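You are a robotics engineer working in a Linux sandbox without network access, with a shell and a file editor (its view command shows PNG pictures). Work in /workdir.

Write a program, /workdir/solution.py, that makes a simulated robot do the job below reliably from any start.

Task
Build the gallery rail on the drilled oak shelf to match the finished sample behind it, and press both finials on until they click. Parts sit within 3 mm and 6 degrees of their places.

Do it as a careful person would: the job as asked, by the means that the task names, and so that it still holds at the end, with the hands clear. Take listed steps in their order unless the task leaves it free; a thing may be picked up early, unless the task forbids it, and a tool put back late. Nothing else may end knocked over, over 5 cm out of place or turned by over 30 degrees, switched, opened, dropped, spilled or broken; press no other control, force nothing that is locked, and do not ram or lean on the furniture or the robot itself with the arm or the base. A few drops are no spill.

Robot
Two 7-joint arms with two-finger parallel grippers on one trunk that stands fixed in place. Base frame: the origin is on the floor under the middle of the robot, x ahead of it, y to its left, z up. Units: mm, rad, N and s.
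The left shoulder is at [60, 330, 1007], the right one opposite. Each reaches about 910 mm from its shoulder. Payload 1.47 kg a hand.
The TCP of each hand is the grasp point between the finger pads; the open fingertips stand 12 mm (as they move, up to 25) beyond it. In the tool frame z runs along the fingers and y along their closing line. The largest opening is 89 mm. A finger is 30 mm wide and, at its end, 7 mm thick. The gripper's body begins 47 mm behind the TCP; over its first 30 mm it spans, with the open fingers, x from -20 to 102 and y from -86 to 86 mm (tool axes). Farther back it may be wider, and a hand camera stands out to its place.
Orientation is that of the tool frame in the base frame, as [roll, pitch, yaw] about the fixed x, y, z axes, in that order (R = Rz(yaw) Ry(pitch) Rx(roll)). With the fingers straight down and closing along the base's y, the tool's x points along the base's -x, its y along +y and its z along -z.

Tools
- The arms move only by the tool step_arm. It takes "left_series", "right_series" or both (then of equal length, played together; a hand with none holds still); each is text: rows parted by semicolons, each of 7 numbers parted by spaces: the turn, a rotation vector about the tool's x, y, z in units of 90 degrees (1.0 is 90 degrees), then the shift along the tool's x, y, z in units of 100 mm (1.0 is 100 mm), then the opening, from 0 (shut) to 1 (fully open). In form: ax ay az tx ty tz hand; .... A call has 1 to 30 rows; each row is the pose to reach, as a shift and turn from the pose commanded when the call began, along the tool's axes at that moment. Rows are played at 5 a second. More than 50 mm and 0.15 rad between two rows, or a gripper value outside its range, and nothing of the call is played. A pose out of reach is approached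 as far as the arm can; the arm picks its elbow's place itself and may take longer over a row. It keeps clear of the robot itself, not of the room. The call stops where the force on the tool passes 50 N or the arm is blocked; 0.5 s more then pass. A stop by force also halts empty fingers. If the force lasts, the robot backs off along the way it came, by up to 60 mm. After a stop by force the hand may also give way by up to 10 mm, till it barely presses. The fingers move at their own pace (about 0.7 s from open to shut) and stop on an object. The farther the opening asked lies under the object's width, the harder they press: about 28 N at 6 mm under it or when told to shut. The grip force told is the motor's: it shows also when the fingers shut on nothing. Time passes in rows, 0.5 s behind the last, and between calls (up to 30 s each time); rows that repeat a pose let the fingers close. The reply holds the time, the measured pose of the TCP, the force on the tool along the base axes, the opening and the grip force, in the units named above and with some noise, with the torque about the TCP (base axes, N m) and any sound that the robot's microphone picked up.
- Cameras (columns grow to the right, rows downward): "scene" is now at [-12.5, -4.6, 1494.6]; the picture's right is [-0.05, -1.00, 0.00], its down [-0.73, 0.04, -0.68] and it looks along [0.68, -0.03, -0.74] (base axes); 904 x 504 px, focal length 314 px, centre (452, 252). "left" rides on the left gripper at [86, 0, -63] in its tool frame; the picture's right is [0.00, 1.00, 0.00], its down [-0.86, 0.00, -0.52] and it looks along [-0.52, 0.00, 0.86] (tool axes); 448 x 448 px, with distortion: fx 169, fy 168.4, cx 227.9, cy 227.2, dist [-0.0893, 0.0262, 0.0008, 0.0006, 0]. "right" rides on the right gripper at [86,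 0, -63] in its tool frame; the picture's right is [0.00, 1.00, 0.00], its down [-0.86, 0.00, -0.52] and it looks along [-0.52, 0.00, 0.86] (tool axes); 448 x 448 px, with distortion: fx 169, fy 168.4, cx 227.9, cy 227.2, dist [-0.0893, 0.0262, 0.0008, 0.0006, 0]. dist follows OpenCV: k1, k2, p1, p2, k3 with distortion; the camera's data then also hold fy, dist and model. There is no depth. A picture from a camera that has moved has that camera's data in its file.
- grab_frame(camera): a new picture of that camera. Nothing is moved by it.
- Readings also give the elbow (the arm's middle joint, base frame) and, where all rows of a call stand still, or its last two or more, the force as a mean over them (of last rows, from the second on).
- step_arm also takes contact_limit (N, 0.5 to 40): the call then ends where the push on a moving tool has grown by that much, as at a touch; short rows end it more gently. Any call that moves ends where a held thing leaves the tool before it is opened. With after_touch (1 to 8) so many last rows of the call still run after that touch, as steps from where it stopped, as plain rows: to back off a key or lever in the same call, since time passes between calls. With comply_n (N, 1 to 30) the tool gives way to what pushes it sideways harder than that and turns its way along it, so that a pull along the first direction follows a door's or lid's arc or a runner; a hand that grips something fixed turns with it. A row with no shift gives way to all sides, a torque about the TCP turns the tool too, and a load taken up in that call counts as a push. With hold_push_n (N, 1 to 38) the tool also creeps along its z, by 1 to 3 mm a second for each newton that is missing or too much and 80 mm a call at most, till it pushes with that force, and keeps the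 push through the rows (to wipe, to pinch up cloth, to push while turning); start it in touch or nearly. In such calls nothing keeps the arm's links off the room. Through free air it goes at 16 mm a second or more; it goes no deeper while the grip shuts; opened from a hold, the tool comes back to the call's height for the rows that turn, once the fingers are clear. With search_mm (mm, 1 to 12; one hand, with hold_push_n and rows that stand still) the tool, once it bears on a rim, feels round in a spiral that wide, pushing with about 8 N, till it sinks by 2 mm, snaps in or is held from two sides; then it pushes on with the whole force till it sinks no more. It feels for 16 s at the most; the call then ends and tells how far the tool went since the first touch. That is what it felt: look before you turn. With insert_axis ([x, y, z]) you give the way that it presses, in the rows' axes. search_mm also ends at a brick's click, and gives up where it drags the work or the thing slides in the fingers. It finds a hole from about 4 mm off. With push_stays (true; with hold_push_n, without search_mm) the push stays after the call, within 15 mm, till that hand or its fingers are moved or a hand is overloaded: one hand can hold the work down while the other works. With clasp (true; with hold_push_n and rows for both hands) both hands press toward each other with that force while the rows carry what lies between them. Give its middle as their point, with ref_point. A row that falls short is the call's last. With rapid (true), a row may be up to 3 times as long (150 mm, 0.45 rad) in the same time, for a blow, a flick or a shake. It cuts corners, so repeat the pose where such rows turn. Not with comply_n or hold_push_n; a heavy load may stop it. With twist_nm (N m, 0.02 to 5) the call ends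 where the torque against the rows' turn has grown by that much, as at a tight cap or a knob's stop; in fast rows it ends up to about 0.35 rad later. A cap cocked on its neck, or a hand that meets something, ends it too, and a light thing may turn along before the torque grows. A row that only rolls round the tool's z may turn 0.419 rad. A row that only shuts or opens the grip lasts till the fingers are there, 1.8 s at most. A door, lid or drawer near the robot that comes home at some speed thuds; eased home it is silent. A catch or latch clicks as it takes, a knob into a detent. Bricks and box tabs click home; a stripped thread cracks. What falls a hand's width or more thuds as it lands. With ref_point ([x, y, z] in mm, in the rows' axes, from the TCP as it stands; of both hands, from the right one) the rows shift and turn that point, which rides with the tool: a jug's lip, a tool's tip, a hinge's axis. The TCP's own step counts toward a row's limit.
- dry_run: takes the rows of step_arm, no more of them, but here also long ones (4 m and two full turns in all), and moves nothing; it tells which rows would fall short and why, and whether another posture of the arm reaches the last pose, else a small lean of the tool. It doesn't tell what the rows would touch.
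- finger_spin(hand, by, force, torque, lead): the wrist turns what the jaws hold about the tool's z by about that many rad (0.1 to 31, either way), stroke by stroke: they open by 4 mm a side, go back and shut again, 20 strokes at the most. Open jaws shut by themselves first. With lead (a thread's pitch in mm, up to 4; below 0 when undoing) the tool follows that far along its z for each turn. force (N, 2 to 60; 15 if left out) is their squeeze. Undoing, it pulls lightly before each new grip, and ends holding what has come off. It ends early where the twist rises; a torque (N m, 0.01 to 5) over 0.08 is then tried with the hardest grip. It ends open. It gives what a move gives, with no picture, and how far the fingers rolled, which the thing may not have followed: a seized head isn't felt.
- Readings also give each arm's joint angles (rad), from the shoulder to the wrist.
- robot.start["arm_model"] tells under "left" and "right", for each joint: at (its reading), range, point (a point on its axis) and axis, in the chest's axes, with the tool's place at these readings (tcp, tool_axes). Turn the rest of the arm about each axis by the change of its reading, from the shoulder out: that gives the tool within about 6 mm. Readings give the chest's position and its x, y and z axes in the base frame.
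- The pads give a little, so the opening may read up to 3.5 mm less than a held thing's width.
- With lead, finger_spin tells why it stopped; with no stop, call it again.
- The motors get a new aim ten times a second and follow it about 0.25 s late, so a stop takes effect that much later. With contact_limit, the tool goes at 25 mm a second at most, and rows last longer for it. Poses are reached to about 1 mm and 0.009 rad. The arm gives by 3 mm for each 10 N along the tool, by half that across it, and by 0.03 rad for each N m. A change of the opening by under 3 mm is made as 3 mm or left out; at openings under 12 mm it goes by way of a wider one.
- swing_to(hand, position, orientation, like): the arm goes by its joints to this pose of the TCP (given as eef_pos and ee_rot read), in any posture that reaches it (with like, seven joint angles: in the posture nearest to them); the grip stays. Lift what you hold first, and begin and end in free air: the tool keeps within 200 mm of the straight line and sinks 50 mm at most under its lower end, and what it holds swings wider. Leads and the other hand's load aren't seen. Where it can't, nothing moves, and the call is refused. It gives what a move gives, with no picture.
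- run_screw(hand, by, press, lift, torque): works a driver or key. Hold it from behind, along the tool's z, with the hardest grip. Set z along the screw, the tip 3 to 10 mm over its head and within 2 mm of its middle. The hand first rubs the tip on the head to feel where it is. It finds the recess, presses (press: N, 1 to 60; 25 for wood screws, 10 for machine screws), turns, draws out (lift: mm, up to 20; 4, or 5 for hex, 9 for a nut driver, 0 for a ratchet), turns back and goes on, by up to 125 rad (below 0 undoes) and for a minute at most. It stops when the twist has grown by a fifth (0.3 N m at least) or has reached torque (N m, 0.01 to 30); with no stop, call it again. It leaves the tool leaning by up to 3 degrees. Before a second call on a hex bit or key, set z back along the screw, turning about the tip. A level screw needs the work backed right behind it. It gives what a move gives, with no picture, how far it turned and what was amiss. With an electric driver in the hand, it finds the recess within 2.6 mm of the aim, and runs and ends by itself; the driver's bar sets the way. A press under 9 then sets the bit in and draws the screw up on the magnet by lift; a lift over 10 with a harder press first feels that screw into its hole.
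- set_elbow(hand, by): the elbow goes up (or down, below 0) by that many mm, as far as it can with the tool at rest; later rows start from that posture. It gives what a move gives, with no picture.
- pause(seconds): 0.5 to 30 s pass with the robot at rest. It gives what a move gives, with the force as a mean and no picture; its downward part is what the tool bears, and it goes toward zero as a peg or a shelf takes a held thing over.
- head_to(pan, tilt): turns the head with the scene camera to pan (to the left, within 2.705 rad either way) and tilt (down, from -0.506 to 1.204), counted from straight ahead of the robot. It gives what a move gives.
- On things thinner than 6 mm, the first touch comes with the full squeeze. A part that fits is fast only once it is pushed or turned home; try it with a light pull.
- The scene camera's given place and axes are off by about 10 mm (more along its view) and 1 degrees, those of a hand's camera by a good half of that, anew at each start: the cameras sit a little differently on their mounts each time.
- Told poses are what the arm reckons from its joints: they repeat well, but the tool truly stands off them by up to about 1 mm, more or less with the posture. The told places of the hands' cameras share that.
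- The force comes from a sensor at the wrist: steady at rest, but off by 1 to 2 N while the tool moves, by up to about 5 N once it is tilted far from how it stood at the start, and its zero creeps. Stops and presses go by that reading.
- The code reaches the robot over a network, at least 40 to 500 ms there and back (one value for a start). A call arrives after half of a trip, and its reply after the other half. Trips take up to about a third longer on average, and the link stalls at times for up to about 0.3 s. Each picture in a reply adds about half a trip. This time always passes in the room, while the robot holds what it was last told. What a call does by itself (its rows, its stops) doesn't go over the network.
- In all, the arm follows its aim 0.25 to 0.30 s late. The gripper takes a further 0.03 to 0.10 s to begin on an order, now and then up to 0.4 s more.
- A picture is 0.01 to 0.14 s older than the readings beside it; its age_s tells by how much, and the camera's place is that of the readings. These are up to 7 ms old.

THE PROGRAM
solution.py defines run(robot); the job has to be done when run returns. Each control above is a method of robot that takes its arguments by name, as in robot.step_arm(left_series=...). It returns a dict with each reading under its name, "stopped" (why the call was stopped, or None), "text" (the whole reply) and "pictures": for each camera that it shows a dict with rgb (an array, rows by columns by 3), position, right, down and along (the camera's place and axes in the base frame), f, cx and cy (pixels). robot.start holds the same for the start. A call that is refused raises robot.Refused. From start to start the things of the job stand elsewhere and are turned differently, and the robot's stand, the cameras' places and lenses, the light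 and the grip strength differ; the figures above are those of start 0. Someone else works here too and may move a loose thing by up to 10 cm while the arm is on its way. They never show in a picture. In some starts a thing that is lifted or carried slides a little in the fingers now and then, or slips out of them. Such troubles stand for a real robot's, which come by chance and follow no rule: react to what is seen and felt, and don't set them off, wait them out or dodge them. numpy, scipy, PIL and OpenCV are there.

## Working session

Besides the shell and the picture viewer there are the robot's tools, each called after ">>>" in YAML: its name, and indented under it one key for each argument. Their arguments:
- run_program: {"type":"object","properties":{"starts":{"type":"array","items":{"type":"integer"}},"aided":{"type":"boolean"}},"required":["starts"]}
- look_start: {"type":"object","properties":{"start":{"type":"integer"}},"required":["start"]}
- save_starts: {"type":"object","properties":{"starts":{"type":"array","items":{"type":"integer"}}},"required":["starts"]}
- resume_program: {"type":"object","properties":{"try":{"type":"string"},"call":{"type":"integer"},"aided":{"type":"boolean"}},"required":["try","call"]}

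Start 0 reads:
time: 0.0
left_eef_pos: [335.2, 621.1, 1085.9]
left_ee_rot: [-3.142, 0.0, -3.141]
left_ft_force: [0.0, 0.0, 0.0]
left_wrist_torque: [0.0, 0.0, 0.0]
left_opening: 88.7
left_grasp_force: 0.0
left_joint angles: [-0.965, -0.265, 0.131, 1.974, 0.035, 1.431, 2.297]
left_elbow: [50.0, 304.2, 1303.1]
right_eef_pos: [441.3, -140.6, 1002.1]
right_ee_rot: [3.141, 0.0, 3.14]
right_ft_force: [0.0, 0.0, 0.0]
right_wrist_torque: [0.0, 0.0, 0.0]
right_opening: 88.7
right_grasp_force: 0.1
right_joint angles: [1.124, -0.208, -0.613, 2.119, -0.127, 1.196, -2.573]
right_elbow: [79.0, -359.8, 1303.0]
chest position: [0.1, 0.0, 1006.9]
chest axes: [[1.0, 0.0, 0.0], [0.0, 1.0, 0.0], [0.0, 0.0, 1.0]]
head pan, tilt: [-0.051, 0.827]
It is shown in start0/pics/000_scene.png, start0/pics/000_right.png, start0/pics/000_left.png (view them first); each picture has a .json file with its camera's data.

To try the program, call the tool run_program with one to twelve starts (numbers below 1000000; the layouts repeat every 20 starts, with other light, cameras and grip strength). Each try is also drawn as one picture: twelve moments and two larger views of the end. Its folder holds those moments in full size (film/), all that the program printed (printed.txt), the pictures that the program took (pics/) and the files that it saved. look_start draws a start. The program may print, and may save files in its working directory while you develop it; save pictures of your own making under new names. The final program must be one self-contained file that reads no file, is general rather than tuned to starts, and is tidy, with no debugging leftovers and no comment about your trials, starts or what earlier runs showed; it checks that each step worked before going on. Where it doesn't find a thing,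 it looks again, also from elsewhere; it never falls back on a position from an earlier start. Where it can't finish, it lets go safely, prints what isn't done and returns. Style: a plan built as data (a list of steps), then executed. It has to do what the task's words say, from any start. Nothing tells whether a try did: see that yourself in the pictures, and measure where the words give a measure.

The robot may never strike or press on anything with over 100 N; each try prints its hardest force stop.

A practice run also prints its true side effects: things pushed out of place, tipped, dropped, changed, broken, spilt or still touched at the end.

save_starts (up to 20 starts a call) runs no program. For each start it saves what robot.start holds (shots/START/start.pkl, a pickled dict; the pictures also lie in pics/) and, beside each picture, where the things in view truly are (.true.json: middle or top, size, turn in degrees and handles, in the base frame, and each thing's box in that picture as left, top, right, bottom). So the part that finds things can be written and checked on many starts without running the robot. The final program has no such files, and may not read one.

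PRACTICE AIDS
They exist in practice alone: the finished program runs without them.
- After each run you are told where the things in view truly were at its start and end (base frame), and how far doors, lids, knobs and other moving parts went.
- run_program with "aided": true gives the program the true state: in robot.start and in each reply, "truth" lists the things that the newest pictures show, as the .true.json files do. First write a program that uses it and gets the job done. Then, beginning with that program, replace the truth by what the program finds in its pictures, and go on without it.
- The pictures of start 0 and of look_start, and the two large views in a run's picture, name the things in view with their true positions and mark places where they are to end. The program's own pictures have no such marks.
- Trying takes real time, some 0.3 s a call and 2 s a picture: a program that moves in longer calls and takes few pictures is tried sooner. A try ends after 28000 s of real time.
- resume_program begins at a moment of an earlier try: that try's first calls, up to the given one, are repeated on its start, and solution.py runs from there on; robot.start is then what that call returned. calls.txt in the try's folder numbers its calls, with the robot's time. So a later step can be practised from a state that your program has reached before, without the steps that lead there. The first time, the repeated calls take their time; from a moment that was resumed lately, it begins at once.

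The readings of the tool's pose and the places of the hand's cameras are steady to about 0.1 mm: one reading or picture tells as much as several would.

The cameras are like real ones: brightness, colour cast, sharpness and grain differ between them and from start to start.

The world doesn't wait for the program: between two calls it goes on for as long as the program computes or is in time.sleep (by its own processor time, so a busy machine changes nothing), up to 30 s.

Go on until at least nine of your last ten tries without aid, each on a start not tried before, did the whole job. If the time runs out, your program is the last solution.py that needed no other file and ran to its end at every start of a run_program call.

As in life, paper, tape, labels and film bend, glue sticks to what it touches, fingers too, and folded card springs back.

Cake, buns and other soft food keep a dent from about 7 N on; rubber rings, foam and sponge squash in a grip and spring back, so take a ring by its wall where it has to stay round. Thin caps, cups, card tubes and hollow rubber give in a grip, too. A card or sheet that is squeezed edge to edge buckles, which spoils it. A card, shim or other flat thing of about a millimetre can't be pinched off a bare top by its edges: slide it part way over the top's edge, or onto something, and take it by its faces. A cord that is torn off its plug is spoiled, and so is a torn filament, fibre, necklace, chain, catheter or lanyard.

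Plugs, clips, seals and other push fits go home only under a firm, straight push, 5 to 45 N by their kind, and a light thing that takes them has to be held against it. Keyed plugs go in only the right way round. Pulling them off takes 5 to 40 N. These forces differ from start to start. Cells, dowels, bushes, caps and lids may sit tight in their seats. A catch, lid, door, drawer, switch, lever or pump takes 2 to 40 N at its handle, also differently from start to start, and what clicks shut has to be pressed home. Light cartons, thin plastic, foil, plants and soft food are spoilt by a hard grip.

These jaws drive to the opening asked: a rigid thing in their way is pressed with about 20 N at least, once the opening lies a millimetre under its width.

```bash
cd /workdir; ls -laR . | head -60; cat start0/pics/*.json; nproc; free -g; python3 -c "import cv2, scipy, numpy, sys; print(cv2.__version__, scipy.__version__, numpy.__version__, sys.version)"
```

```text
.:
total 16
drwxr-xr-x  4 agent agent 4096 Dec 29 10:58 .
drwxr-xr-x 22 root  root  4096 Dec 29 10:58 ..
drwxr-xr-x  2 agent agent 4096 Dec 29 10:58 pics
drwxr-xr-x  3 agent agent 4096 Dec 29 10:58 start0

./pics:
total 8
drwxr-xr-x 2 agent agent 4096 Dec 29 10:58 .
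drwxr-xr-x 4 agent agent 4096 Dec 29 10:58 ..

./start0:
total 12
drwxr-xr-x 3 agent agent 4096 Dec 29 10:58 .
drwxr-xr-x 4 agent agent 4096 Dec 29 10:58 ..
drwxr-xr-x 2 agent agent 4096 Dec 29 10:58 pics

./start0/pics:
total 1368
drwxr-xr-x 2 agent agent   4096 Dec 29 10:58 .
drwxr-xr-x 3 agent agent   4096 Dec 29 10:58 ..
-rw-r--r-- 1 agent agent    271 Jan  1  1970 000_left.json
-rw-r--r-- 1 agent agent 320077 Jan  1  1970 000_left.png
-rw-r--r-- 1 agent agent    272 Jan  1  1970 000_right.json
-rw-r--r-- 1 agent agent 324269 Jan  1  1970 000_right.png
-rw-r--r-- 1 agent agent    196 Jan  1  1970 000_scene.json
-rw-r--r-- 1 agent agent 725188 Jan  1  1970 000_scene.png
{"position": [250.0, 621.2, 1149.7], "right": [-0.0009, 1.0, 0.0002], "down": [0.8563, 0.0007, 0.5166], "along": [0.5166, 0.0007, -0.8563], "f": 169.0, "cx": 227.9, "cy": 227.2, "fy": 168.4, "dist": [-0.0893, 0.0262, 0.0008, 0.0006, 0], "model": "radial", "age_s": 0.026}{"position": [354.1, -139.8, 1065.8], "right": [0.0004, 1.0, 0.0008], "down": [0.8562, -0.0008, 0.5166], "along": [0.5166, 0.0005, -0.8562], "f": 169.0, "cx": 227.9, "cy": 227.2, "fy": 168.4, "dist": [-0.0893, 0.0262, 0.0008, 0.0006, 0], "model": "radial", "age_s": 0.041}{"position": [-12.5, -4.6, 1494.6], "right": [-0.0511, -0.9987, 0.0], "down": [-0.7347, 0.0376, -0.6774], "along": [0.6765, -0.0346, -0.7356], "f": 313.6, "cx": 452.0, "cy": 252.0, "age_s": 0.032}2
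               total        used        free      shared  buff/cache   available
Mem:               3           0           3           0           0           3
Swap:              0           0           0
4.12.0 1.16.1 2.3.5 3.13.15 (main, Aug  5 2026, 12:25:43) [GCC 15.3.0]
```

View /workdir/start0/pics/000_scene.png

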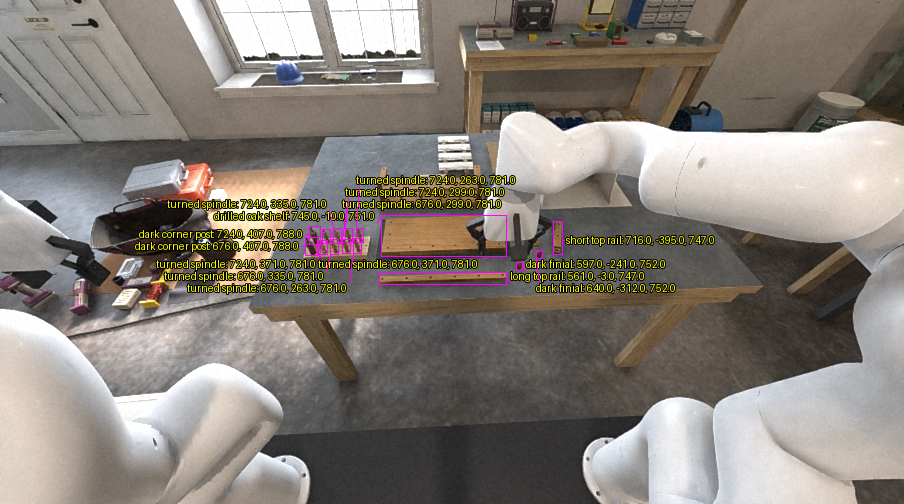

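View /workdir/start0/pics/000_right.png

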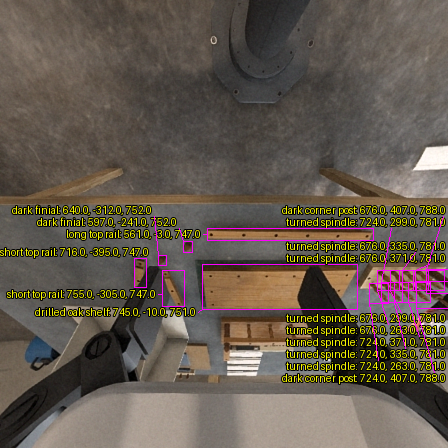

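View /workdir/start0/pics/000_left.png

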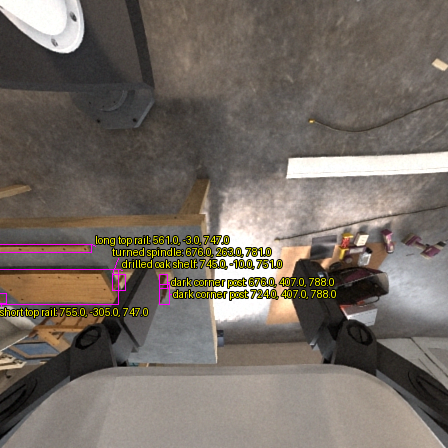

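>>> save_starts:
  starts: [0,1,2,3,4,5,6,7,8,9,10,11,12,13,14,15,16,17,18,19]

```text
shots/0: start.pkl, pics/000_scene.true.json, pics/000_right.true.json, pics/000_left.true.json
shots/1: start.pkl, pics/000_scene.true.json, pics/000_right.true.json, pics/000_left.true.json
shots/2: start.pkl, pics/000_scene.true.json, pics/000_right.true.json, pics/000_left.true.json
shots/3: start.pkl, pics/000_scene.true.json, pics/000_right.true.json, pics/000_left.true.json
shots/4: start.pkl, pics/000_scene.true.json, pics/000_right.true.json, pics/000_left.true.json
shots/5: start.pkl, pics/000_scene.true.json, pics/000_right.true.json, pics/000_left.true.json
shots/6: start.pkl, pics/000_scene.true.json, pics/000_right.true.json, pics/000_left.true.json
shots/7: start.pkl, pics/000_scene.true.json, pics/000_right.true.json, pics/000_left.true.json
shots/8: start.pkl, pics/000_scene.true.json, pics/000_right.true.json, pics/000_left.true.json
shots/9: start.pkl, pics/000_scene.true.json, pics/000_right.true.json, pics/000_left.true.json
shots/10: start.pkl, pics/000_scene.true.json, pics/000_right.true.json, pics/000_left.true.json
shots/11: start.pkl, pics/000_scene.true.json, pics/000_right.true.json, pics/000_left.true.json
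shots/12: start.pkl, pics/000_scene.true.json, pics/000_right.true.json, pics/000_left.true.json
shots/13: start.pkl, pics/000_scene.true.json, pics/000_right.true.json, pics/000_left.true.json
shots/14: start.pkl, pics/000_scene.true.json, pics/000_right.true.json, pics/000_left.true.json
shots/15: start.pkl, pics/000_scene.true.json, pics/000_right.true.json, pics/000_left.true.json
shots/16: start.pkl, pics/000_scene.true.json, pics/000_right.true.json, pics/000_left.true.json
shots/17: start.pkl, pics/000_scene.true.json, pics/000_right.true.json, pics/000_left.true.json
shots/18: start.pkl, pics/000_scene.true.json, pics/000_right.true.json, pics/000_left.true.json
shots/19: start.pkl, pics/000_scene.true.json, pics/000_right.true.json, pics/000_left.true.json
```

>>> look_start:
  start: 1

```text
time: 0.0
left_eef_pos: [293.6, 655.6, 1090.6]
left_ee_rot: [-3.141, 0.0, 3.142]
left_ft_force: [0.0, 0.0, 0.0]
left_wrist_torque: [0.0, 0.0, 0.0]
left_opening: 88.7
left_grasp_force: 0.1
left_joint angles: [-0.621, -0.272, -0.278, 1.957, -0.073, 1.447, 2.26]
left_elbow: [27.1, 324.0, 1302.8]
right_eef_pos: [385.0, -72.8, 1075.9]
right_ee_rot: [-3.142, 0.0, -3.141]
right_ft_force: [0.0, 0.0, 0.0]
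right_wrist_torque: [0.0, 0.0, 0.0]
right_opening: 88.7
right_grasp_force: 0.1
right_joint angles: [0.714, -0.218, -0.038, 1.96, -0.009, 1.401, -2.464]
right_elbow: [51.9, -340.1, 1303.9]
chest position: [-0.0, -0.1, 1006.9]
chest axes: [[1.0, 0.0, 0.0], [0.0, 1.0, 0.0], [0.0, 0.0, 1.0]]
head pan, tilt: [0.061, 0.813]
pictures: runs/002_start1/pics/000_scene.png, runs/002_start1/pics/000_right.png, runs/002_start1/pics/000_left.png
```

```bash
cd /workdir; ls -R shots/0; cat shots/0/pics/000_scene.true.json; echo; python3 -c "
import pickle
d=pickle.load(open('shots/0/start.pkl','rb'))
for k,v in d.items():
    if k!='pictures': print(k, repr(v))
for k,v in d['pictures'].items():
    print(k, {a:(b if a!='rgb' else b.shape) for a,b in v.items()})
"
```

```text
shots/0:
pics
start.pkl

shots/0/pics:
000_left.json
000_left.png
000_left.true.json
000_right.json
000_right.png
000_right.true.json
000_scene.json
000_scene.png
000_scene.true.json
{"time_s": 0.0, "things": [{"name": "drilled oak shelf", "centre": [745.0, -10.0, 751.0], "size": [400.0, 160.0, 19.0], "yaw": -90.0, "tilt": 0, "foot_top_z": [742.0, 761.0], "box": [381, 215, 506, 256]}, {"name": "turned spindle", "centre": [676.0, 371.0, 781.0], "size": [15.0, 15.0, 66.0], "yaw": -90.0, "tilt": 0, "foot_top_z": [748.0, 814.0], "box": [318, 240, 327, 254]}, {"name": "turned spindle", "centre": [676.0, 335.0, 781.0], "size": [15.0, 15.0, 66.0], "yaw": -90.0, "tilt": 0, "foot_top_z": [748.0, 814.0], "box": [330, 239, 338, 254]}, {"name": "turned spindle", "centre": [676.0, 299.0, 781.0], "size": [15.0, 15.0, 66.0], "yaw": -90.0, "tilt": 0, "foot_top_z": [748.0, 814.0], "box": [342, 239, 350, 253]}, {"name": "turned spindle", "centre": [676.0, 263.0, 781.0], "size": [15.0, 15.0, 66.0], "yaw": -90.0, "tilt": 0, "foot_top_z":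 [748.0, 814.0], "box": [353, 238, 361, 253]}, {"name": "turned spindle", "centre": [724.0, 371.0, 781.0], "size": [15.0, 15.0, 66.0], "yaw": -90.0, "tilt": 0, "foot_top_z": [748.0, 814.0], "box": [322, 229, 330, 243]}, {"name": "turned spindle", "centre": [724.0, 335.0, 781.0], "size": [15.0, 15.0, 66.0], "yaw": -90.0, "tilt": 0, "foot_top_z": [748.0, 814.0], "box": [333, 228, 341, 243]}, {"name": "turned spindle", "centre": [724.0, 299.0, 781.0], "size": [15.0, 15.0, 66.0], "yaw": -90.0, "tilt": 0, "foot_top_z": [748.0, 814.0], "box": [345, 228, 352, 242]}, {"name": "turned spindle", "centre": [724.0, 263.0, 781.0], "size": [15.0, 15.0, 66.0], "yaw": -90.0, "tilt": 0, "foot_top_z": [748.0, 814.0], "box": [356, 228, 363, 242]}, {"name": "dark corner post", "centre": [676.0, 407.0, 788.0], "size": [20.0, 20.0, 80.0], "yaw": -90.0, "tilt": 0, "foot_top_z": [748.0, 828.0], "box": [305, 237, 317, 255]}, {"name": "short top rail", "centre": [755.0, -305.0, 747.0], "size": [20.0, 144.0, 14.0], "yaw": -81.0, "tilt": 0, "foot_top_z": [740.0, 754.0]}, {"name": "dark corner post", "centre": [724.0, 407.0, 788.0], "size": [20.0, 20.0, 80.0], "yaw": -90.0, "tilt": 0, "foot_top_z": [748.0, 828.0], "box": [309, 226, 320, 244]}, {"name": "short top rail", "centre": [716.0, -395.0, 747.0], "size": [20.0, 144.0, 14.0], "yaw": -108.0, "tilt": 0, "foot_top_z": [740.0, 754.0], "box": [553, 221, 562, 254]}, {"name": "long top rail", "centre": [561.0, -3.0, 747.0], "size": [380.0, 20.0, 14.0], "yaw": -90.0, "tilt": 0, "foot_top_z": [740.0, 754.0], "box": [379, 272, 506, 284]}, {"name": "dark finial", "centre": [597.0, -241.0, 752.0], "size": [19.0, 19.0, 24.0], "yaw": -67.0, "tilt": 0, "foot_top_z": [740.0, 764.0], "box": [516, 262, 522, 270]}, {"name": "dark finial", "centre": [640.0, -312.0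, 752.0], "size": [19.0, 19.0, 24.0], "yaw": -112.0, "tilt": 0, "foot_top_z": [740.0, 764.0], "box": [536, 250, 542, 258]}]}
stopped None
text 'time: 0.0\nleft_eef_pos: [335.2, 621.1, 1085.9]\nleft_ee_rot: [-3.142, 0.0, -3.141]\nleft_ft_force: [0.0, 0.0, 0.0]\nleft_wrist_torque: [0.0, 0.0, 0.0]\nleft_opening: 88.7\nleft_grasp_force: 0.0\nleft_joint angles: [-0.965, -0.265, 0.131, 1.974, 0.035, 1.431, 2.297]\nleft_elbow: [50.0, 304.2, 1303.1]\nright_eef_pos: [441.3, -140.6, 1002.1]\nright_ee_rot: [3.141, 0.0, 3.14]\nright_ft_force: [0.0, 0.0, 0.0]\nright_wrist_torque: [0.0, 0.0, 0.0]\nright_opening: 88.7\nright_grasp_force: 0.1\nright_joint angles: [1.124, -0.208, -0.613, 2.119, -0.127, 1.196, -2.573]\nright_elbow: [79.0, -359.8, 1303.0]\nchest position: [0.1, 0.0, 1006.9]\nchest axes: [[1.0, 0.0, 0.0], [0.0, 1.0, 0.0], [0.0, 0.0, 1.0]]\nhead pan, tilt: [-0.051, 0.827]'
time 0.0
left_eef_pos [335.2, 621.1, 1085.9]
left_ee_rot [-3.142, 0.0, -3.141]
left_ft_force [0.0, 0.0, 0.0]
left_wrist_torque [0.0, 0.0, 0.0]
left_opening 88.7
left_grasp_force 0.0
left_joint angles [-0.965, -0.265, 0.131, 1.974, 0.035, 1.431, 2.297]
left_elbow [50.0, 304.2, 1303.1]
right_eef_pos [441.3, -140.6, 1002.1]
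right_ee_rot [3.141, 0.0, 3.14]
right_ft_force [0.0, 0.0, 0.0]
right_wrist_torque [0.0, 0.0, 0.0]
right_opening 88.7
right_grasp_force 0.1
right_joint angles [1.124, -0.208, -0.613, 2.119, -0.127, 1.196, -2.573]
right_elbow [79.0, -359.8, 1303.0]
chest position [0.1, 0.0, 1006.9]
chest axes [[1.0, 0.0, 0.0], [0.0, 1.0, 0.0], [0.0, 0.0, 1.0]]
head pan, tilt [-0.051, 0.827]
arm_model {'left': {'at': [-0.96604, -0.26581, 0.13038, 1.97344, 0.03438, 1.43169, 2.29633], 'range': [[-3.05433, 3.05433], [-2.02458, 2.05949], [-3.05433, 3.05433], [-0.05236, 3.15905], [-3.05433, 3.05433], [-1.65806, 3.10669], [-3.05433, 3.05433]], 'point': [[60.0, 330.0, 0.0], [60.0, 330.0, 0.0], [16.2, 266.7, 282.7], [50.4, 304.1, 296.4], [284.7, 564.0, 325.7], [284.7, 564.0, 325.7], [335.2, 620.9, 228.7]], 'axis': [[0.0, 0.0, -1.0], [-0.8226, 0.5686, 0.0], [0.1494, 0.2161, -0.9649], [-0.7442, 0.667, 0.0342], [-0.6575, -0.7407, 0.1384], [-0.7478, 0.6639, 0.0002], [-0.0001, -0.0004, 1.0]], 'slides': [False, False, False, False, False, False, False], 'tcp': [335.2, 621.0, 78.9], 'tool_axes': [[-1.0, 0.0005, -0.0001], [0.0005, 1.0, 0.0004], [0.0001, 0.0004, -1.0]]}, 'right': {'at': [1.12364, -0.20822, -0.61313, 2.11918, -0.12758, 1.19555, -2.57227], 'range': [[-3.05433, 3.05433], [-2.02458, 2.05949], [-3.05433, 3.05433], [-0.05236, 3.15905], [-3.05433, 3.05433], [-1.65806, 3.10669], [-3.05433, 3.05433]], 'point': [[60.0, -330.0, 0.0], [60.0, -330.0, 0.0], [33.8, -384.6, 286.7], [79.2, -359.8, 295.5], [377.0, -181.6, 241.8], [377.0, -181.6, 241.8], [441.1, -140.7, 144.9]], 'axis': [[0.0, 0.0, 1.0], [-0.9017, 0.4324, 0.0], [-0.0894, -0.1864, 0.9784], [-0.494, 0.8613, 0.119], [0.7846, 0.5005, -0.3658], [-0.5376, 0.8432, 0.0005], [0.0004, 0.0009, -1.0]], 'slides': [False, False, False, False, False, False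, False], 'tcp': [441.2, -140.5, -4.9], 'tool_axes': [[-1.0, 0.0016, -0.0004], [0.0016, 1.0, 0.0009], [0.0004, 0.0009, -1.0]]}}
scene {'position': array([ -12.5,   -4.6, 1494.6]), 'right': array([-0.0511, -0.9987,  0.    ]), 'down': array([-0.7347,  0.0376, -0.6774]), 'along': array([ 0.6765, -0.0346, -0.7356]), 'f': 313.6, 'cx': 452.0, 'cy': 252.0, 'age_s': 0.032, 'rgb': (504, 904, 3)}
right {'position': array([ 354.1, -139.8, 1065.8]), 'right': array([4.e-04, 1.e+00, 8.e-04]), 'down': array([ 8.562e-01, -8.000e-04,  5.166e-01]), 'along': array([ 5.166e-01,  5.000e-04, -8.562e-01]), 'f': 169.0, 'cx': 227.9, 'cy': 227.2, 'fy': 168.4, 'dist': array([-0.0893,  0.0262,  0.0008,  0.0006,  0.    ]), 'model': 'radial', 'age_s': 0.041, 'rgb': (448, 448, 3)}
left {'position': array([ 250. ,  621.2, 1149.7]), 'right': array([-9.e-04,  1.e+00,  2.e-04]), 'down': array([8.563e-01, 7.000e-04, 5.166e-01]), 'along': array([ 5.166e-01,  7.000e-04, -8.563e-01]), 'f': 169.0, 'cx': 227.9, 'cy': 227.2, 'fy': 168.4, 'dist': array([-0.0893,  0.0262,  0.0008,  0.0006,  0.    ]), 'model': 'radial', 'age_s': 0.026, 'rgb': (448, 448, 3)}
```

View /workdir/runs/002_start1/pics/000_scene.png

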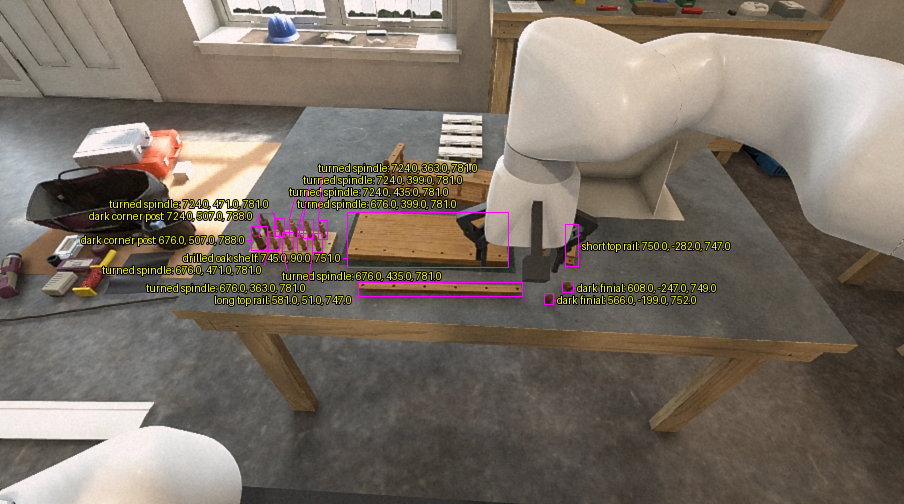

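```bash
cd /workdir; python3 -c "
import json,pickle
for s in range(20):
    seen={}
    for c in ['scene','right','left']:
        t=json.load(open(f'shots/{s}/pics/000_{c}.true.json'))
        for th in t['things']:
            seen[(th['name'],tuple(th['centre']))]=th
    d=pickle.load(open(f'shots/{s}/start.pkl','rb'))
    print('==',s,d['left_eef_pos'],d['right_eef_pos'],d['head pan, tilt'],d['pictures']['scene']['f'],d['pictures']['left']['f'], d['chest position'])
    sp=[k[1] for k in seen if 'spindle' in k[0]]
    print('   spindles',len(sp),sorted(sp))
    for k,th in sorted(seen.items()):
        if 'spindle' not in k[0]: print('  ',th['name'],th['centre'],th['size'],th['yaw'],th['tilt'],th['foot_top_z'], {a:b for a,b in th.items() if a not in ('name','centre','size','yaw','tilt','foot_top_z','box')})
"
```

```text
== 0 [335.2, 621.1, 1085.9] [441.3, -140.6, 1002.1] [-0.051, 0.827] 313.6 169.0 [0.1, 0.0, 1006.9]
   spindles 8 [(676.0, 263.0, 781.0), (676.0, 299.0, 781.0), (676.0, 335.0, 781.0), (676.0, 371.0, 781.0), (724.0, 263.0, 781.0), (724.0, 299.0, 781.0), (724.0, 335.0, 781.0), (724.0, 371.0, 781.0)]
   dark corner post [676.0, 407.0, 788.0] [20.0, 20.0, 80.0] -90.0 0 [748.0, 828.0] {}
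   dark corner post [724.0, 407.0, 788.0] [20.0, 20.0, 80.0] -90.0 0 [748.0, 828.0] {}
   dark finial [597.0, -241.0, 752.0] [19.0, 19.0, 24.0] -67.0 0 [740.0, 764.0] {}
   dark finial [640.0, -312.0, 752.0] [19.0, 19.0, 24.0] -112.0 0 [740.0, 764.0] {}
   drilled oak shelf [745.0, -10.0, 751.0] [400.0, 160.0, 19.0] -90.0 0 [742.0, 761.0] {}
   long top rail [561.0, -3.0, 747.0] [380.0, 20.0, 14.0] -90.0 0 [740.0, 754.0] {}
   short top rail [716.0, -395.0, 747.0] [20.0, 144.0, 14.0] -108.0 0 [740.0, 754.0] {}
   short top rail [755.0, -305.0, 747.0] [20.0, 144.0, 14.0] -81.0 0 [740.0, 754.0] {}
== 1 [293.6, 655.6, 1090.6] [385.0, -72.8, 1075.9] [0.061, 0.813] 382.4 169.0 [-0.0, -0.1, 1006.9]
   spindles 8 [(676.0, 363.0, 781.0), (676.0, 399.0, 781.0), (676.0, 435.0, 781.0), (676.0, 471.0, 781.0), (724.0, 363.0, 781.0), (724.0, 399.0, 781.0), (724.0, 435.0, 781.0), (724.0, 471.0, 781.0)]
   dark corner post [676.0, 507.0, 788.0] [20.0, 20.0, 80.0] -90.0 0 [748.0, 828.0] {}
   dark corner post [724.0, 507.0, 788.0] [20.0, 20.0, 80.0] -90.0 0 [748.0, 828.0] {}
   dark finial [566.0, -199.0, 752.0] [19.0, 19.0, 24.0] -85.0 0 [740.0, 764.0] {}
   dark finial [608.0, -247.0, 749.0] [19.0, 19.0, 24.0] -154.0 88 [739.0, 759.0] {}
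   drilled oak shelf [745.0, 90.0, 751.0] [400.0, 160.0, 19.0] -90.0 0 [742.0, 761.0] {}
   long top rail [581.0, 51.0, 747.0] [380.0, 20.0, 14.0] -88.0 0 [740.0, 754.0] {}
   short top rail [750.0, -282.0, 747.0] [20.0, 144.0, 14.0] -103.0 0 [740.0, 754.0] {}
   short top rail [771.0, -196.0, 747.0] [20.0, 144.0, 14.0] -86.0 0 [740.0, 754.0] {}
== 2 [292.2, 656.3, 1082.5] [388.3, -45.4, 1078.0] [0.08, 0.826] 394.9 169.0 [0.1, -0.2, 1007.2]
   spindles 8 [(676.0, 363.0, 781.0), (676.0, 399.0, 781.0), (676.0, 435.0, 781.0), (676.0, 471.0, 781.0), (724.0, 363.0, 781.0), (724.0, 399.0, 781.0), (724.0, 435.0, 781.0), (724.0, 471.0, 781.0)]
   dark corner post [676.0, 507.0, 788.0] [20.0, 20.0, 80.0] -90.0 0 [748.0, 828.0] {}
   dark corner post [724.0, 507.0, 788.0] [20.0, 20.0, 80.0] -90.0 0 [748.0, 828.0] {}
   dark finial [527.0, -240.0, 752.0] [19.0, 19.0, 24.0] -66.0 0 [740.0, 764.0] {}
   dark finial [607.0, -117.0, 749.0] [19.0, 19.0, 24.0] -154.0 88 [739.0, 759.0] {}
   drilled oak shelf [745.0, 90.0, 751.0] [400.0, 160.0, 19.0] -90.0 0 [742.0, 761.0] {}
   long top rail [593.0, 157.0, 747.0] [380.0, 20.0, 14.0] -98.0 0 [740.0, 754.0] {}
   short top rail [709.0, -291.0, 747.0] [20.0, 144.0, 14.0] -82.0 0 [740.0, 754.0] {}
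   short top rail [711.0, -197.0, 747.0] [20.0, 144.0, 14.0] -105.0 0 [740.0, 754.0] {}
== 3 [318.8, 635.6, 1042.5] [431.5, -166.1, 1019.4] [0.033, 0.836] 397.7 169.0 [0.1, -0.0, 1007.1]
   spindles 8 [(676.0, 313.0, 781.0), (676.0, 349.0, 781.0), (676.0, 385.0, 781.0), (676.0, 421.0, 781.0), (724.0, 313.0, 781.0), (724.0, 349.0, 781.0), (724.0, 385.0, 781.0), (724.0, 421.0, 781.0)]
   dark corner post [676.0, 457.0, 788.0] [20.0, 20.0, 80.0] -90.0 0 [748.0, 828.0] {}
   dark corner post [724.0, 457.0, 788.0] [20.0, 20.0, 80.0] -90.0 0 [748.0, 828.0] {}
   dark finial [554.0, -267.0, 752.0] [19.0, 19.0, 24.0] -83.0 0 [740.0, 764.0] {}
   dark finial [556.0, -226.0, 752.0] [19.0, 19.0, 24.0] -85.0 0 [740.0, 764.0] {}
   drilled oak shelf [729.0, -3.0, 751.0] [400.0, 160.0, 19.0] 99.0 0 [742.0, 761.0] {}
   long top rail [551.0, -8.0, 747.0] [380.0, 20.0, 14.0] -100.0 0 [740.0, 754.0] {}
   short top rail [739.0, -263.0, 747.0] [20.0, 144.0, 14.0] -91.0 0 [740.0, 754.0] {}
   short top rail [763.0, -344.0, 747.0] [20.0, 144.0, 14.0] -60.0 0 [740.0, 754.0] {}
== 4 [441.8, 677.2, 1019.2] [413.0, -210.2, 1066.5] [0.021, 0.838] 350.5 169.0 [0.0, -0.0, 1007.0]
   spindles 8 [(676.0, 213.0, 781.0), (676.0, 249.0, 781.0), (676.0, 285.0, 781.0), (676.0, 321.0, 781.0), (724.0, 213.0, 781.0), (724.0, 249.0, 781.0), (724.0, 285.0, 781.0), (724.0, 321.0, 781.0)]
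   dark corner post [676.0, 357.0, 788.0] [20.0, 20.0, 80.0] -90.0 0 [748.0, 828.0] {}
   dark corner post [724.0, 357.0, 788.0] [20.0, 20.0, 80.0] -90.0 0 [748.0, 828.0] {}
   dark finial [556.0, -357.0, 752.0] [19.0, 19.0, 24.0] -90.0 0 [740.0, 764.0] {}
   dark finial [559.0, -401.0, 752.0] [19.0, 19.0, 24.0] -94.0 0 [740.0, 764.0] {}
   drilled oak shelf [745.0, -60.0, 751.0] [400.0, 160.0, 19.0] -90.0 0 [742.0, 761.0] {}
   long top rail [586.0, -122.0, 747.0] [380.0, 20.0, 14.0] 74.0 0 [740.0, 754.0] {}
   short top rail [707.0, -355.0, 747.0] [20.0, 144.0, 14.0] -95.0 0 [740.0, 754.0] {}
   short top rail [726.0, -436.0, 747.0] [20.0, 144.0, 14.0] -85.0 0 [740.0, 754.0] {}
== 5 [336.6, 620.5, 1018.9] [445.8, -122.8, 1016.5] [0.023, 0.84] 408.1 169.0 [0.1, -0.2, 1007.1]
   spindles 8 [(676.0, 263.0, 781.0), (676.0, 299.0, 781.0), (676.0, 335.0, 781.0), (676.0, 371.0, 781.0), (724.0, 263.0, 781.0), (724.0, 299.0, 781.0), (724.0, 335.0, 781.0), (724.0, 371.0, 781.0)]
   dark corner post [676.0, 407.0, 788.0] [20.0, 20.0, 80.0] -90.0 0 [748.0, 828.0] {}
   dark corner post [724.0, 407.0, 788.0] [20.0, 20.0, 80.0] -90.0 0 [748.0, 828.0] {}
   dark finial [546.0, -184.0, 752.0] [19.0, 19.0, 24.0] -93.0 0 [740.0, 764.0] {}
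   dark finial [568.0, -327.0, 752.0] [19.0, 19.0, 24.0] -93.0 0 [740.0, 764.0] {}
   drilled oak shelf [745.0, -10.0, 751.0] [400.0, 160.0, 19.0] -90.0 0 [742.0, 761.0] {}
   long top rail [562.0, 50.0, 747.0] [380.0, 20.0, 14.0] -103.0 0 [740.0, 754.0] {}
   short top rail [734.0, -303.0, 747.0] [20.0, 144.0, 14.0] 95.0 0 [740.0, 754.0] {}
   short top rail [762.0, -400.0, 747.0] [20.0, 144.0, 14.0] -96.0 0 [740.0, 754.0] {}
== 6 [316.2, 637.6, 1031.6] [432.8, -164.5, 1053.0] [0.077, 0.824] 305.6 169.0 [-0.1, -0.2, 1007.1]
   spindles 8 [(676.0, 313.0, 781.0), (676.0, 349.0, 781.0), (676.0, 385.0, 781.0), (676.0, 421.0, 781.0), (724.0, 313.0, 781.0), (724.0, 349.0, 781.0), (724.0, 385.0, 781.0), (724.0, 421.0, 781.0)]
   dark corner post [676.0, 457.0, 788.0] [20.0, 20.0, 80.0] -90.0 0 [748.0, 828.0] {}
   dark corner post [724.0, 457.0, 788.0] [20.0, 20.0, 80.0] -90.0 0 [748.0, 828.0] {}
   dark finial [562.0, -300.0, 752.0] [19.0, 19.0, 24.0] -61.0 0 [740.0, 764.0] {}
   dark finial [644.0, -253.0, 752.0] [19.0, 19.0, 24.0] -89.0 0 [740.0, 764.0] {}
   drilled oak shelf [745.0, 40.0, 751.0] [400.0, 160.0, 19.0] -90.0 0 [742.0, 761.0] {}
   long top rail [570.0, -11.0, 747.0] [380.0, 20.0, 14.0] -95.0 0 [740.0, 754.0] {}
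   short top rail [686.0, -365.0, 747.0] [20.0, 144.0, 14.0] 48.0 0 [740.0, 754.0] {}
   short top rail [770.0, -212.0, 747.0] [20.0, 144.0, 14.0] -86.0 0 [740.0, 754.0] {}
== 7 [335.9, 620.4, 1043.3] [584.9, -241.2, 988.9] [0.089, 0.845] 322.8 169.0 [-0.0, -0.0, 1007.0]
   spindles 8 [(676.0, 263.0, 781.0), (676.0, 299.0, 781.0), (676.0, 335.0, 781.0), (676.0, 371.0, 781.0), (724.0, 263.0, 781.0), (724.0, 299.0, 781.0), (724.0, 335.0, 781.0), (724.0, 371.0, 781.0)]
   dark corner post [676.0, 407.0, 788.0] [20.0, 20.0, 80.0] -90.0 0 [748.0, 828.0] {}
   dark corner post [724.0, 407.0, 788.0] [20.0, 20.0, 80.0] -90.0 0 [748.0, 828.0] {}
   dark finial [575.0, -291.0, 752.0] [19.0, 19.0, 24.0] -106.0 0 [740.0, 764.0] {}
   dark finial [575.0, -236.0, 749.0] [19.0, 19.0, 24.0] -30.0 88 [739.0, 759.0] {}
   drilled oak shelf [718.0, -48.0, 751.0] [400.0, 160.0, 19.0] -96.0 0 [742.0, 761.0] {}
   long top rail [543.0, 1.0, 747.0] [380.0, 20.0, 14.0] 89.0 0 [740.0, 754.0] {}
   short top rail [688.0, -297.0, 747.0] [20.0, 144.0, 14.0] -90.0 0 [740.0, 754.0] {}
   short top rail [700.0, -360.0, 747.0] [20.0, 144.0, 14.0] -100.0 0 [740.0, 754.0] {}
== 8 [334.8, 621.3, 1029.8] [368.1, -134.4, 1086.5] [0.04, 0.834] 333.4 169.0 [-0.1, 0.0, 1007.1]
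   spindles 8 [(676.0, 263.0, 781.0), (676.0, 299.0, 781.0), (676.0, 335.0, 781.0), (676.0, 371.0, 781.0), (724.0, 263.0, 781.0), (724.0, 299.0, 781.0), (724.0, 335.0, 781.0), (724.0, 371.0, 781.0)]
   dark corner post [676.0, 407.0, 788.0] [20.0, 20.0, 80.0] -90.0 0 [748.0, 828.0] {}
   dark corner post [724.0, 407.0, 788.0] [20.0, 20.0, 80.0] -90.0 0 [748.0, 828.0] {}
   dark finial [530.0, -323.0, 752.0] [19.0, 19.0, 24.0] -58.0 0 [740.0, 764.0] {}
   dark finial [607.0, -307.0, 752.0] [19.0, 19.0, 24.0] -98.0 0 [740.0, 764.0] {}
   drilled oak shelf [745.0, -10.0, 751.0] [400.0, 160.0, 19.0] -90.0 0 [742.0, 761.0] {}
   long top rail [579.0, -50.0, 747.0] [380.0, 20.0, 14.0] -94.0 0 [740.0, 754.0] {}
   short top rail [716.0, -287.0, 747.0] [20.0, 144.0, 14.0] -95.0 0 [740.0, 754.0] {}
== 9 [333.9, 622.2, 1070.3] [361.3, -150.8, 1086.5] [0.169, 0.696] 339.3 169.0 [0.1, -0.0, 1007.0]
   spindles 8 [(676.0, 263.0, 781.0), (676.0, 299.0, 781.0), (676.0, 335.0, 781.0), (676.0, 371.0, 781.0), (724.0, 263.0, 781.0), (724.0, 299.0, 781.0), (724.0, 335.0, 781.0), (724.0, 371.0, 781.0)]
   dark corner post [676.0, 407.0, 788.0] [20.0, 20.0, 80.0] -90.0 0 [748.0, 828.0] {}
   dark corner post [724.0, 407.0, 788.0] [20.0, 20.0, 80.0] -90.0 0 [748.0, 828.0] {}
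   dark finial [527.0, -287.0, 752.0] [19.0, 19.0, 24.0] -85.0 0 [740.0, 764.0] {}
   dark finial [571.0, -299.0, 752.0] [19.0, 19.0, 24.0] -57.0 0 [740.0, 764.0] {}
   drilled oak shelf [745.0, -10.0, 751.0] [400.0, 160.0, 19.0] -90.0 0 [742.0, 761.0] {}
   long top rail [605.0, -53.0, 747.0] [380.0, 20.0, 14.0] -81.0 0 [740.0, 754.0] {}
   short top rail [696.0, -412.0, 747.0] [20.0, 144.0, 14.0] -53.0 0 [740.0, 754.0] {}
   short top rail [767.0, -294.0, 747.0] [20.0, 144.0, 14.0] -86.0 0 [740.0, 754.0] {}
== 10 [307.1, 645.1, 1006.8] [446.3, -122.2, 990.8] [0.11, 0.709] 404.6 169.0 [0.1, -0.1, 1007.0]
   spindles 8 [(676.0, 313.0, 781.0), (676.0, 349.0, 781.0), (676.0, 385.0, 781.0), (676.0, 421.0, 781.0), (724.0, 313.0, 781.0), (724.0, 349.0, 781.0), (724.0, 385.0, 781.0), (724.0, 421.0, 781.0)]
   dark corner post [676.0, 457.0, 788.0] [20.0, 20.0, 80.0] -90.0 0 [748.0, 828.0] {}
   dark corner post [724.0, 457.0, 788.0] [20.0, 20.0, 80.0] -90.0 0 [748.0, 828.0] {}
   dark finial [547.0, -208.0, 752.0] [19.0, 19.0, 24.0] -105.0 0 [740.0, 764.0] {}
   dark finial [586.0, -249.0, 752.0] [19.0, 19.0, 24.0] -66.0 0 [740.0, 764.0] {}
   drilled oak shelf [762.0, 59.0, 751.0] [400.0, 160.0, 19.0] 83.0 0 [742.0, 761.0] {}
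   long top rail [570.0, 107.0, 747.0] [380.0, 20.0, 14.0] -93.0 0 [740.0, 754.0] {}
   short top rail [704.0, -343.0, 747.0] [20.0, 144.0, 14.0] -95.0 0 [740.0, 754.0] {}
   short top rail [741.0, -253.0, 747.0] [20.0, 144.0, 14.0] -102.0 0 [740.0, 754.0] {}
== 11 [339.7, 616.4, 1036.9] [373.2, -116.4, 1066.3] [-0.072, 0.831] 317.5 169.0 [-0.0, -0.2, 1007.1]
   spindles 8 [(676.0, 263.0, 781.0), (676.0, 299.0, 781.0), (676.0, 335.0, 781.0), (676.0, 371.0, 781.0), (724.0, 263.0, 781.0), (724.0, 299.0, 781.0), (724.0, 335.0, 781.0), (724.0, 371.0, 781.0)]
   dark corner post [676.0, 407.0, 788.0] [20.0, 20.0, 80.0] -90.0 0 [748.0, 828.0] {}
   dark corner post [724.0, 407.0, 788.0] [20.0, 20.0, 80.0] -90.0 0 [748.0, 828.0] {}
   dark finial [560.0, -272.0, 752.0] [19.0, 19.0, 24.0] -64.0 0 [740.0, 764.0] {}
   dark finial [654.0, -387.0, 749.0] [19.0, 19.0, 24.0] -135.0 88 [739.0, 759.0] {}
   drilled oak shelf [745.0, -10.0, 751.0] [400.0, 160.0, 19.0] -90.0 0 [742.0, 761.0] {}
   long top rail [554.0, -18.0, 747.0] [380.0, 20.0, 14.0] -86.0 0 [740.0, 754.0] {}
   short top rail [698.0, -268.0, 747.0] [20.0, 144.0, 14.0] -99.0 0 [740.0, 754.0] {}
   short top rail [760.0, -395.0, 747.0] [20.0, 144.0, 14.0] -104.0 0 [740.0, 754.0] {}
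== 12 [513.3, 757.2, 992.9] [438.8, -220.5, 1031.0] [-0.038, 0.84] 324.7 169.0 [0.1, -0.1, 1006.9]
   spindles 8 [(676.0, 213.0, 781.0), (676.0, 249.0, 781.0), (676.0, 285.0, 781.0), (676.0, 321.0, 781.0), (724.0, 213.0, 781.0), (724.0, 249.0, 781.0), (724.0, 285.0, 781.0), (724.0, 321.0, 781.0)]
   dark corner post [676.0, 357.0, 788.0] [20.0, 20.0, 80.0] -90.0 0 [748.0, 828.0] {}
   dark corner post [724.0, 357.0, 788.0] [20.0, 20.0, 80.0] -90.0 0 [748.0, 828.0] {}
   dark finial [574.0, -308.0, 749.0] [19.0, 19.0, 24.0] -23.0 88 [739.0, 759.0] {}
   dark finial [616.0, -241.0, 752.0] [19.0, 19.0, 24.0] -77.0 0 [740.0, 764.0] {}
   drilled oak shelf [745.0, -60.0, 751.0] [400.0, 160.0, 19.0] -90.0 0 [742.0, 761.0] {}
   long top rail [571.0, 13.0, 747.0] [380.0, 20.0, 14.0] -98.0 0 [740.0, 754.0] {}
   short top rail [729.0, -355.0, 747.0] [20.0, 144.0, 14.0] -89.0 0 [740.0, 754.0] {}
== 13 [311.8, 641.1, 991.4] [384.8, -74.0, 1061.4] [0.113, 0.857] 340.0 169.0 [-0.1, -0.2, 1007.1]
   spindles 8 [(676.0, 313.0, 781.0), (676.0, 349.0, 781.0), (676.0, 385.0, 781.0), (676.0, 421.0, 781.0), (724.0, 313.0, 781.0), (724.0, 349.0, 781.0), (724.0, 385.0, 781.0), (724.0, 421.0, 781.0)]
   dark corner post [676.0, 457.0, 788.0] [20.0, 20.0, 80.0] -90.0 0 [748.0, 828.0] {}
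   dark corner post [724.0, 457.0, 788.0] [20.0, 20.0, 80.0] -90.0 0 [748.0, 828.0] {}
   dark finial [530.0, -236.0, 752.0] [19.0, 19.0, 24.0] -122.0 0 [740.0, 764.0] {}
   dark finial [602.0, -252.0, 749.0] [19.0, 19.0, 24.0] 62.0 88 [739.0, 759.0] {}
   drilled oak shelf [745.0, 40.0, 751.0] [400.0, 160.0, 19.0] -90.0 0 [742.0, 761.0] {}
   long top rail [572.0, 68.0, 747.0] [380.0, 20.0, 14.0] -95.0 0 [740.0, 754.0] {}
   short top rail [704.0, -258.0, 747.0] [20.0, 144.0, 14.0] -97.0 0 [740.0, 754.0] {}
   short top rail [709.0, -326.0, 747.0] [20.0, 144.0, 14.0] -104.0 0 [740.0, 754.0] {}
== 14 [334.0, 622.2, 1048.4] [442.3, -135.5, 997.8] [0.091, 0.848] 403.0 169.0 [-0.0, -0.0, 1007.2]
   spindles 8 [(676.0, 263.0, 781.0), (676.0, 299.0, 781.0), (676.0, 335.0, 781.0), (676.0, 371.0, 781.0), (724.0, 263.0, 781.0), (724.0, 299.0, 781.0), (724.0, 335.0, 781.0), (724.0, 371.0, 781.0)]
   dark corner post [676.0, 407.0, 788.0] [20.0, 20.0, 80.0] -90.0 0 [748.0, 828.0] {}
   dark corner post [724.0, 407.0, 788.0] [20.0, 20.0, 80.0] -90.0 0 [748.0, 828.0] {}
   dark finial [580.0, -339.0, 752.0] [19.0, 19.0, 24.0] -121.0 0 [740.0, 764.0] {}
   dark finial [595.0, -256.0, 752.0] [19.0, 19.0, 24.0] -71.0 0 [740.0, 764.0] {}
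   drilled oak shelf [767.0, 3.0, 751.0] [400.0, 160.0, 19.0] 100.0 0 [742.0, 761.0] {}
   long top rail [564.0, -8.0, 747.0] [380.0, 20.0, 14.0] -98.0 0 [740.0, 754.0] {}
   short top rail [725.0, -376.0, 747.0] [20.0, 144.0, 14.0] -91.0 0 [740.0, 754.0] {}
   short top rail [749.0, -309.0, 747.0] [20.0, 144.0, 14.0] -92.0 0 [740.0, 754.0] {}
== 15 [410.1, 341.8, 1061.7] [443.7, -131.7, 990.9] [0.07, 0.836] 343.6 169.0 [-0.0, 0.0, 1007.1]
   spindles 8 [(676.0, 363.0, 781.0), (676.0, 399.0, 781.0), (676.0, 435.0, 781.0), (676.0, 471.0, 781.0), (724.0, 363.0, 781.0), (724.0, 399.0, 781.0), (724.0, 435.0, 781.0), (724.0, 471.0, 781.0)]
   dark corner post [676.0, 507.0, 788.0] [20.0, 20.0, 80.0] -90.0 0 [748.0, 828.0] {}
   dark corner post [724.0, 507.0, 788.0] [20.0, 20.0, 80.0] -90.0 0 [748.0, 828.0] {}
   dark finial [566.0, -235.0, 752.0] [19.0, 19.0, 24.0] -95.0 0 [740.0, 764.0] {}
   dark finial [598.0, -180.0, 749.0] [19.0, 19.0, 24.0] -134.0 88 [739.0, 759.0] {}
   drilled oak shelf [755.0, 97.0, 751.0] [400.0, 160.0, 19.0] -89.0 0 [742.0, 761.0] {}
   long top rail [560.0, 93.0, 747.0] [380.0, 20.0, 14.0] -100.0 0 [740.0, 754.0] {}
   short top rail [724.0, -281.0, 747.0] [20.0, 144.0, 14.0] -72.0 0 [740.0, 754.0] {}
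   short top rail [744.0, -197.0, 747.0] [20.0, 144.0, 14.0] -75.0 0 [740.0, 754.0] {}
== 16 [337.2, 619.1, 1091.0] [424.3, -183.1, 1052.1] [0.065, 0.848] 413.3 169.0 [-0.0, -0.1, 1006.9]
   spindles 8 [(676.0, 263.0, 781.0), (676.0, 299.0, 781.0), (676.0, 335.0, 781.0), (676.0, 371.0, 781.0), (724.0, 263.0, 781.0), (724.0, 299.0, 781.0), (724.0, 335.0, 781.0), (724.0, 371.0, 781.0)]
   dark corner post [676.0, 407.0, 788.0] [20.0, 20.0, 80.0] -90.0 0 [748.0, 828.0] {}
   dark corner post [724.0, 407.0, 788.0] [20.0, 20.0, 80.0] -90.0 0 [748.0, 828.0] {}
   dark finial [529.0, -223.0, 752.0] [19.0, 19.0, 24.0] -102.0 0 [740.0, 764.0] {}
   dark finial [597.0, -378.0, 749.0] [19.0, 19.0, 24.0] -146.0 88 [739.0, 759.0] {}
   drilled oak shelf [745.0, -10.0, 751.0] [400.0, 160.0, 19.0] -90.0 0 [742.0, 761.0] {}
   long top rail [547.0, 13.0, 747.0] [380.0, 20.0, 14.0] -94.0 0 [740.0, 754.0] {}
   short top rail [710.0, -369.0, 747.0] [20.0, 144.0, 14.0] -120.0 0 [740.0, 754.0] {}
   short top rail [766.0, -270.0, 747.0] [20.0, 144.0, 14.0] -94.0 0 [740.0, 754.0] {}
== 17 [308.6, 644.0, 1090.5] [511.2, -78.1, 1073.2] [0.129, 0.855] 328.3 169.0 [0.1, -0.1, 1007.0]
   spindles 8 [(676.0, 313.0, 781.0), (676.0, 349.0, 781.0), (676.0, 385.0, 781.0), (676.0, 421.0, 781.0), (724.0, 313.0, 781.0), (724.0, 349.0, 781.0), (724.0, 385.0, 781.0), (724.0, 421.0, 781.0)]
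   dark corner post [676.0, 457.0, 788.0] [20.0, 20.0, 80.0] -90.0 0 [748.0, 828.0] {}
   dark corner post [724.0, 457.0, 788.0] [20.0, 20.0, 80.0] -90.0 0 [748.0, 828.0] {}
   dark finial [533.0, -213.0, 752.0] [19.0, 19.0, 24.0] -92.0 0 [740.0, 764.0] {}
   dark finial [541.0, -156.0, 749.0] [19.0, 19.0, 24.0] 74.0 88 [739.0, 759.0] {}
   drilled oak shelf [745.0, 40.0, 751.0] [400.0, 160.0, 19.0] -90.0 0 [742.0, 761.0] {}
   long top rail [595.0, 153.0, 747.0] [380.0, 20.0, 14.0] -102.0 0 [740.0, 754.0] {}
   short top rail [720.0, -326.0, 747.0] [20.0, 144.0, 14.0] -73.0 0 [740.0, 754.0] {}
   short top rail [723.0, -244.0, 747.0] [20.0, 144.0, 14.0] -79.0 0 [740.0, 754.0] {}
== 18 [439.1, 680.1, 1005.8] [409.0, -216.8, 1065.3] [-0.058, 0.822] 362.7 169.0 [0.1, -0.3, 1007.1]
   spindles 8 [(676.0, 213.0, 781.0), (676.0, 249.0, 781.0), (676.0, 285.0, 781.0), (676.0, 321.0, 781.0), (724.0, 213.0, 781.0), (724.0, 249.0, 781.0), (724.0, 285.0, 781.0), (724.0, 321.0, 781.0)]
   dark corner post [676.0, 357.0, 788.0] [20.0, 20.0, 80.0] -90.0 0 [748.0, 828.0] {}
   dark corner post [724.0, 357.0, 788.0] [20.0, 20.0, 80.0] -90.0 0 [748.0, 828.0] {}
   dark finial [538.0, -353.0, 749.0] [19.0, 19.0, 24.0] -4.0 88 [739.0, 759.0] {}
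   dark finial [609.0, -376.0, 749.0] [19.0, 19.0, 24.0] 28.0 88 [739.0, 759.0] {}
   drilled oak shelf [745.0, -60.0, 751.0] [400.0, 160.0, 19.0] -90.0 0 [742.0, 761.0] {}
   long top rail [589.0, -18.0, 747.0] [380.0, 20.0, 14.0] -91.0 0 [740.0, 754.0] {}
   short top rail [717.0, -336.0, 747.0] [20.0, 144.0, 14.0] -69.0 0 [740.0, 754.0] {}
   short top rail [770.0, -422.0, 747.0] [20.0, 144.0, 14.0] -96.0 0 [740.0, 754.0] {}
== 19 [330.8, 625.4, 1005.5] [436.1, -156.2, 1013.9] [-0.002, 0.819] 406.6 169.0 [-0.0, -0.1, 1007.1]
   spindles 8 [(676.0, 263.0, 781.0), (676.0, 299.0, 781.0), (676.0, 335.0, 781.0), (676.0, 371.0, 781.0), (724.0, 263.0, 781.0), (724.0, 299.0, 781.0), (724.0, 335.0, 781.0), (724.0, 371.0, 781.0)]
   dark corner post [676.0, 407.0, 788.0] [20.0, 20.0, 80.0] -90.0 0 [748.0, 828.0] {}
   dark corner post [724.0, 407.0, 788.0] [20.0, 20.0, 80.0] -90.0 0 [748.0, 828.0] {}
   dark finial [539.0, -269.0, 752.0] [19.0, 19.0, 24.0] -61.0 0 [740.0, 764.0] {}
   dark finial [555.0, -323.0, 752.0] [19.0, 19.0, 24.0] -65.0 0 [740.0, 764.0] {}
   drilled oak shelf [745.0, -10.0, 751.0] [400.0, 160.0, 19.0] -90.0 0 [742.0, 761.0] {}
   long top rail [572.0, -16.0, 747.0] [380.0, 20.0, 14.0] 93.0 0 [740.0, 754.0] {}
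   short top rail [707.0, -367.0, 747.0] [20.0, 144.0, 14.0] -70.0 0 [740.0, 754.0] {}
   short top rail [754.0, -284.0, 747.0] [20.0, 144.0, 14.0] -94.0 0 [740.0, 754.0] {}
```

```bash
cd /workdir; mkdir -p dev; python3 -c "
from PIL import Image
ims=[]
for s in [2,3,5,10]:
    im=Image.open(f'shots/{s}/pics/000_scene.png').crop((220,110,700,350)).resize((960,480),Image.LANCZOS)
    ims.append(im)
W=Image.new('RGB',(1920,960))
for i,im in enumerate(ims): W.paste(im,((i%2)*960,(i//2)*480))
W.save('dev/v.png')
"
```

```text
(no output)
```

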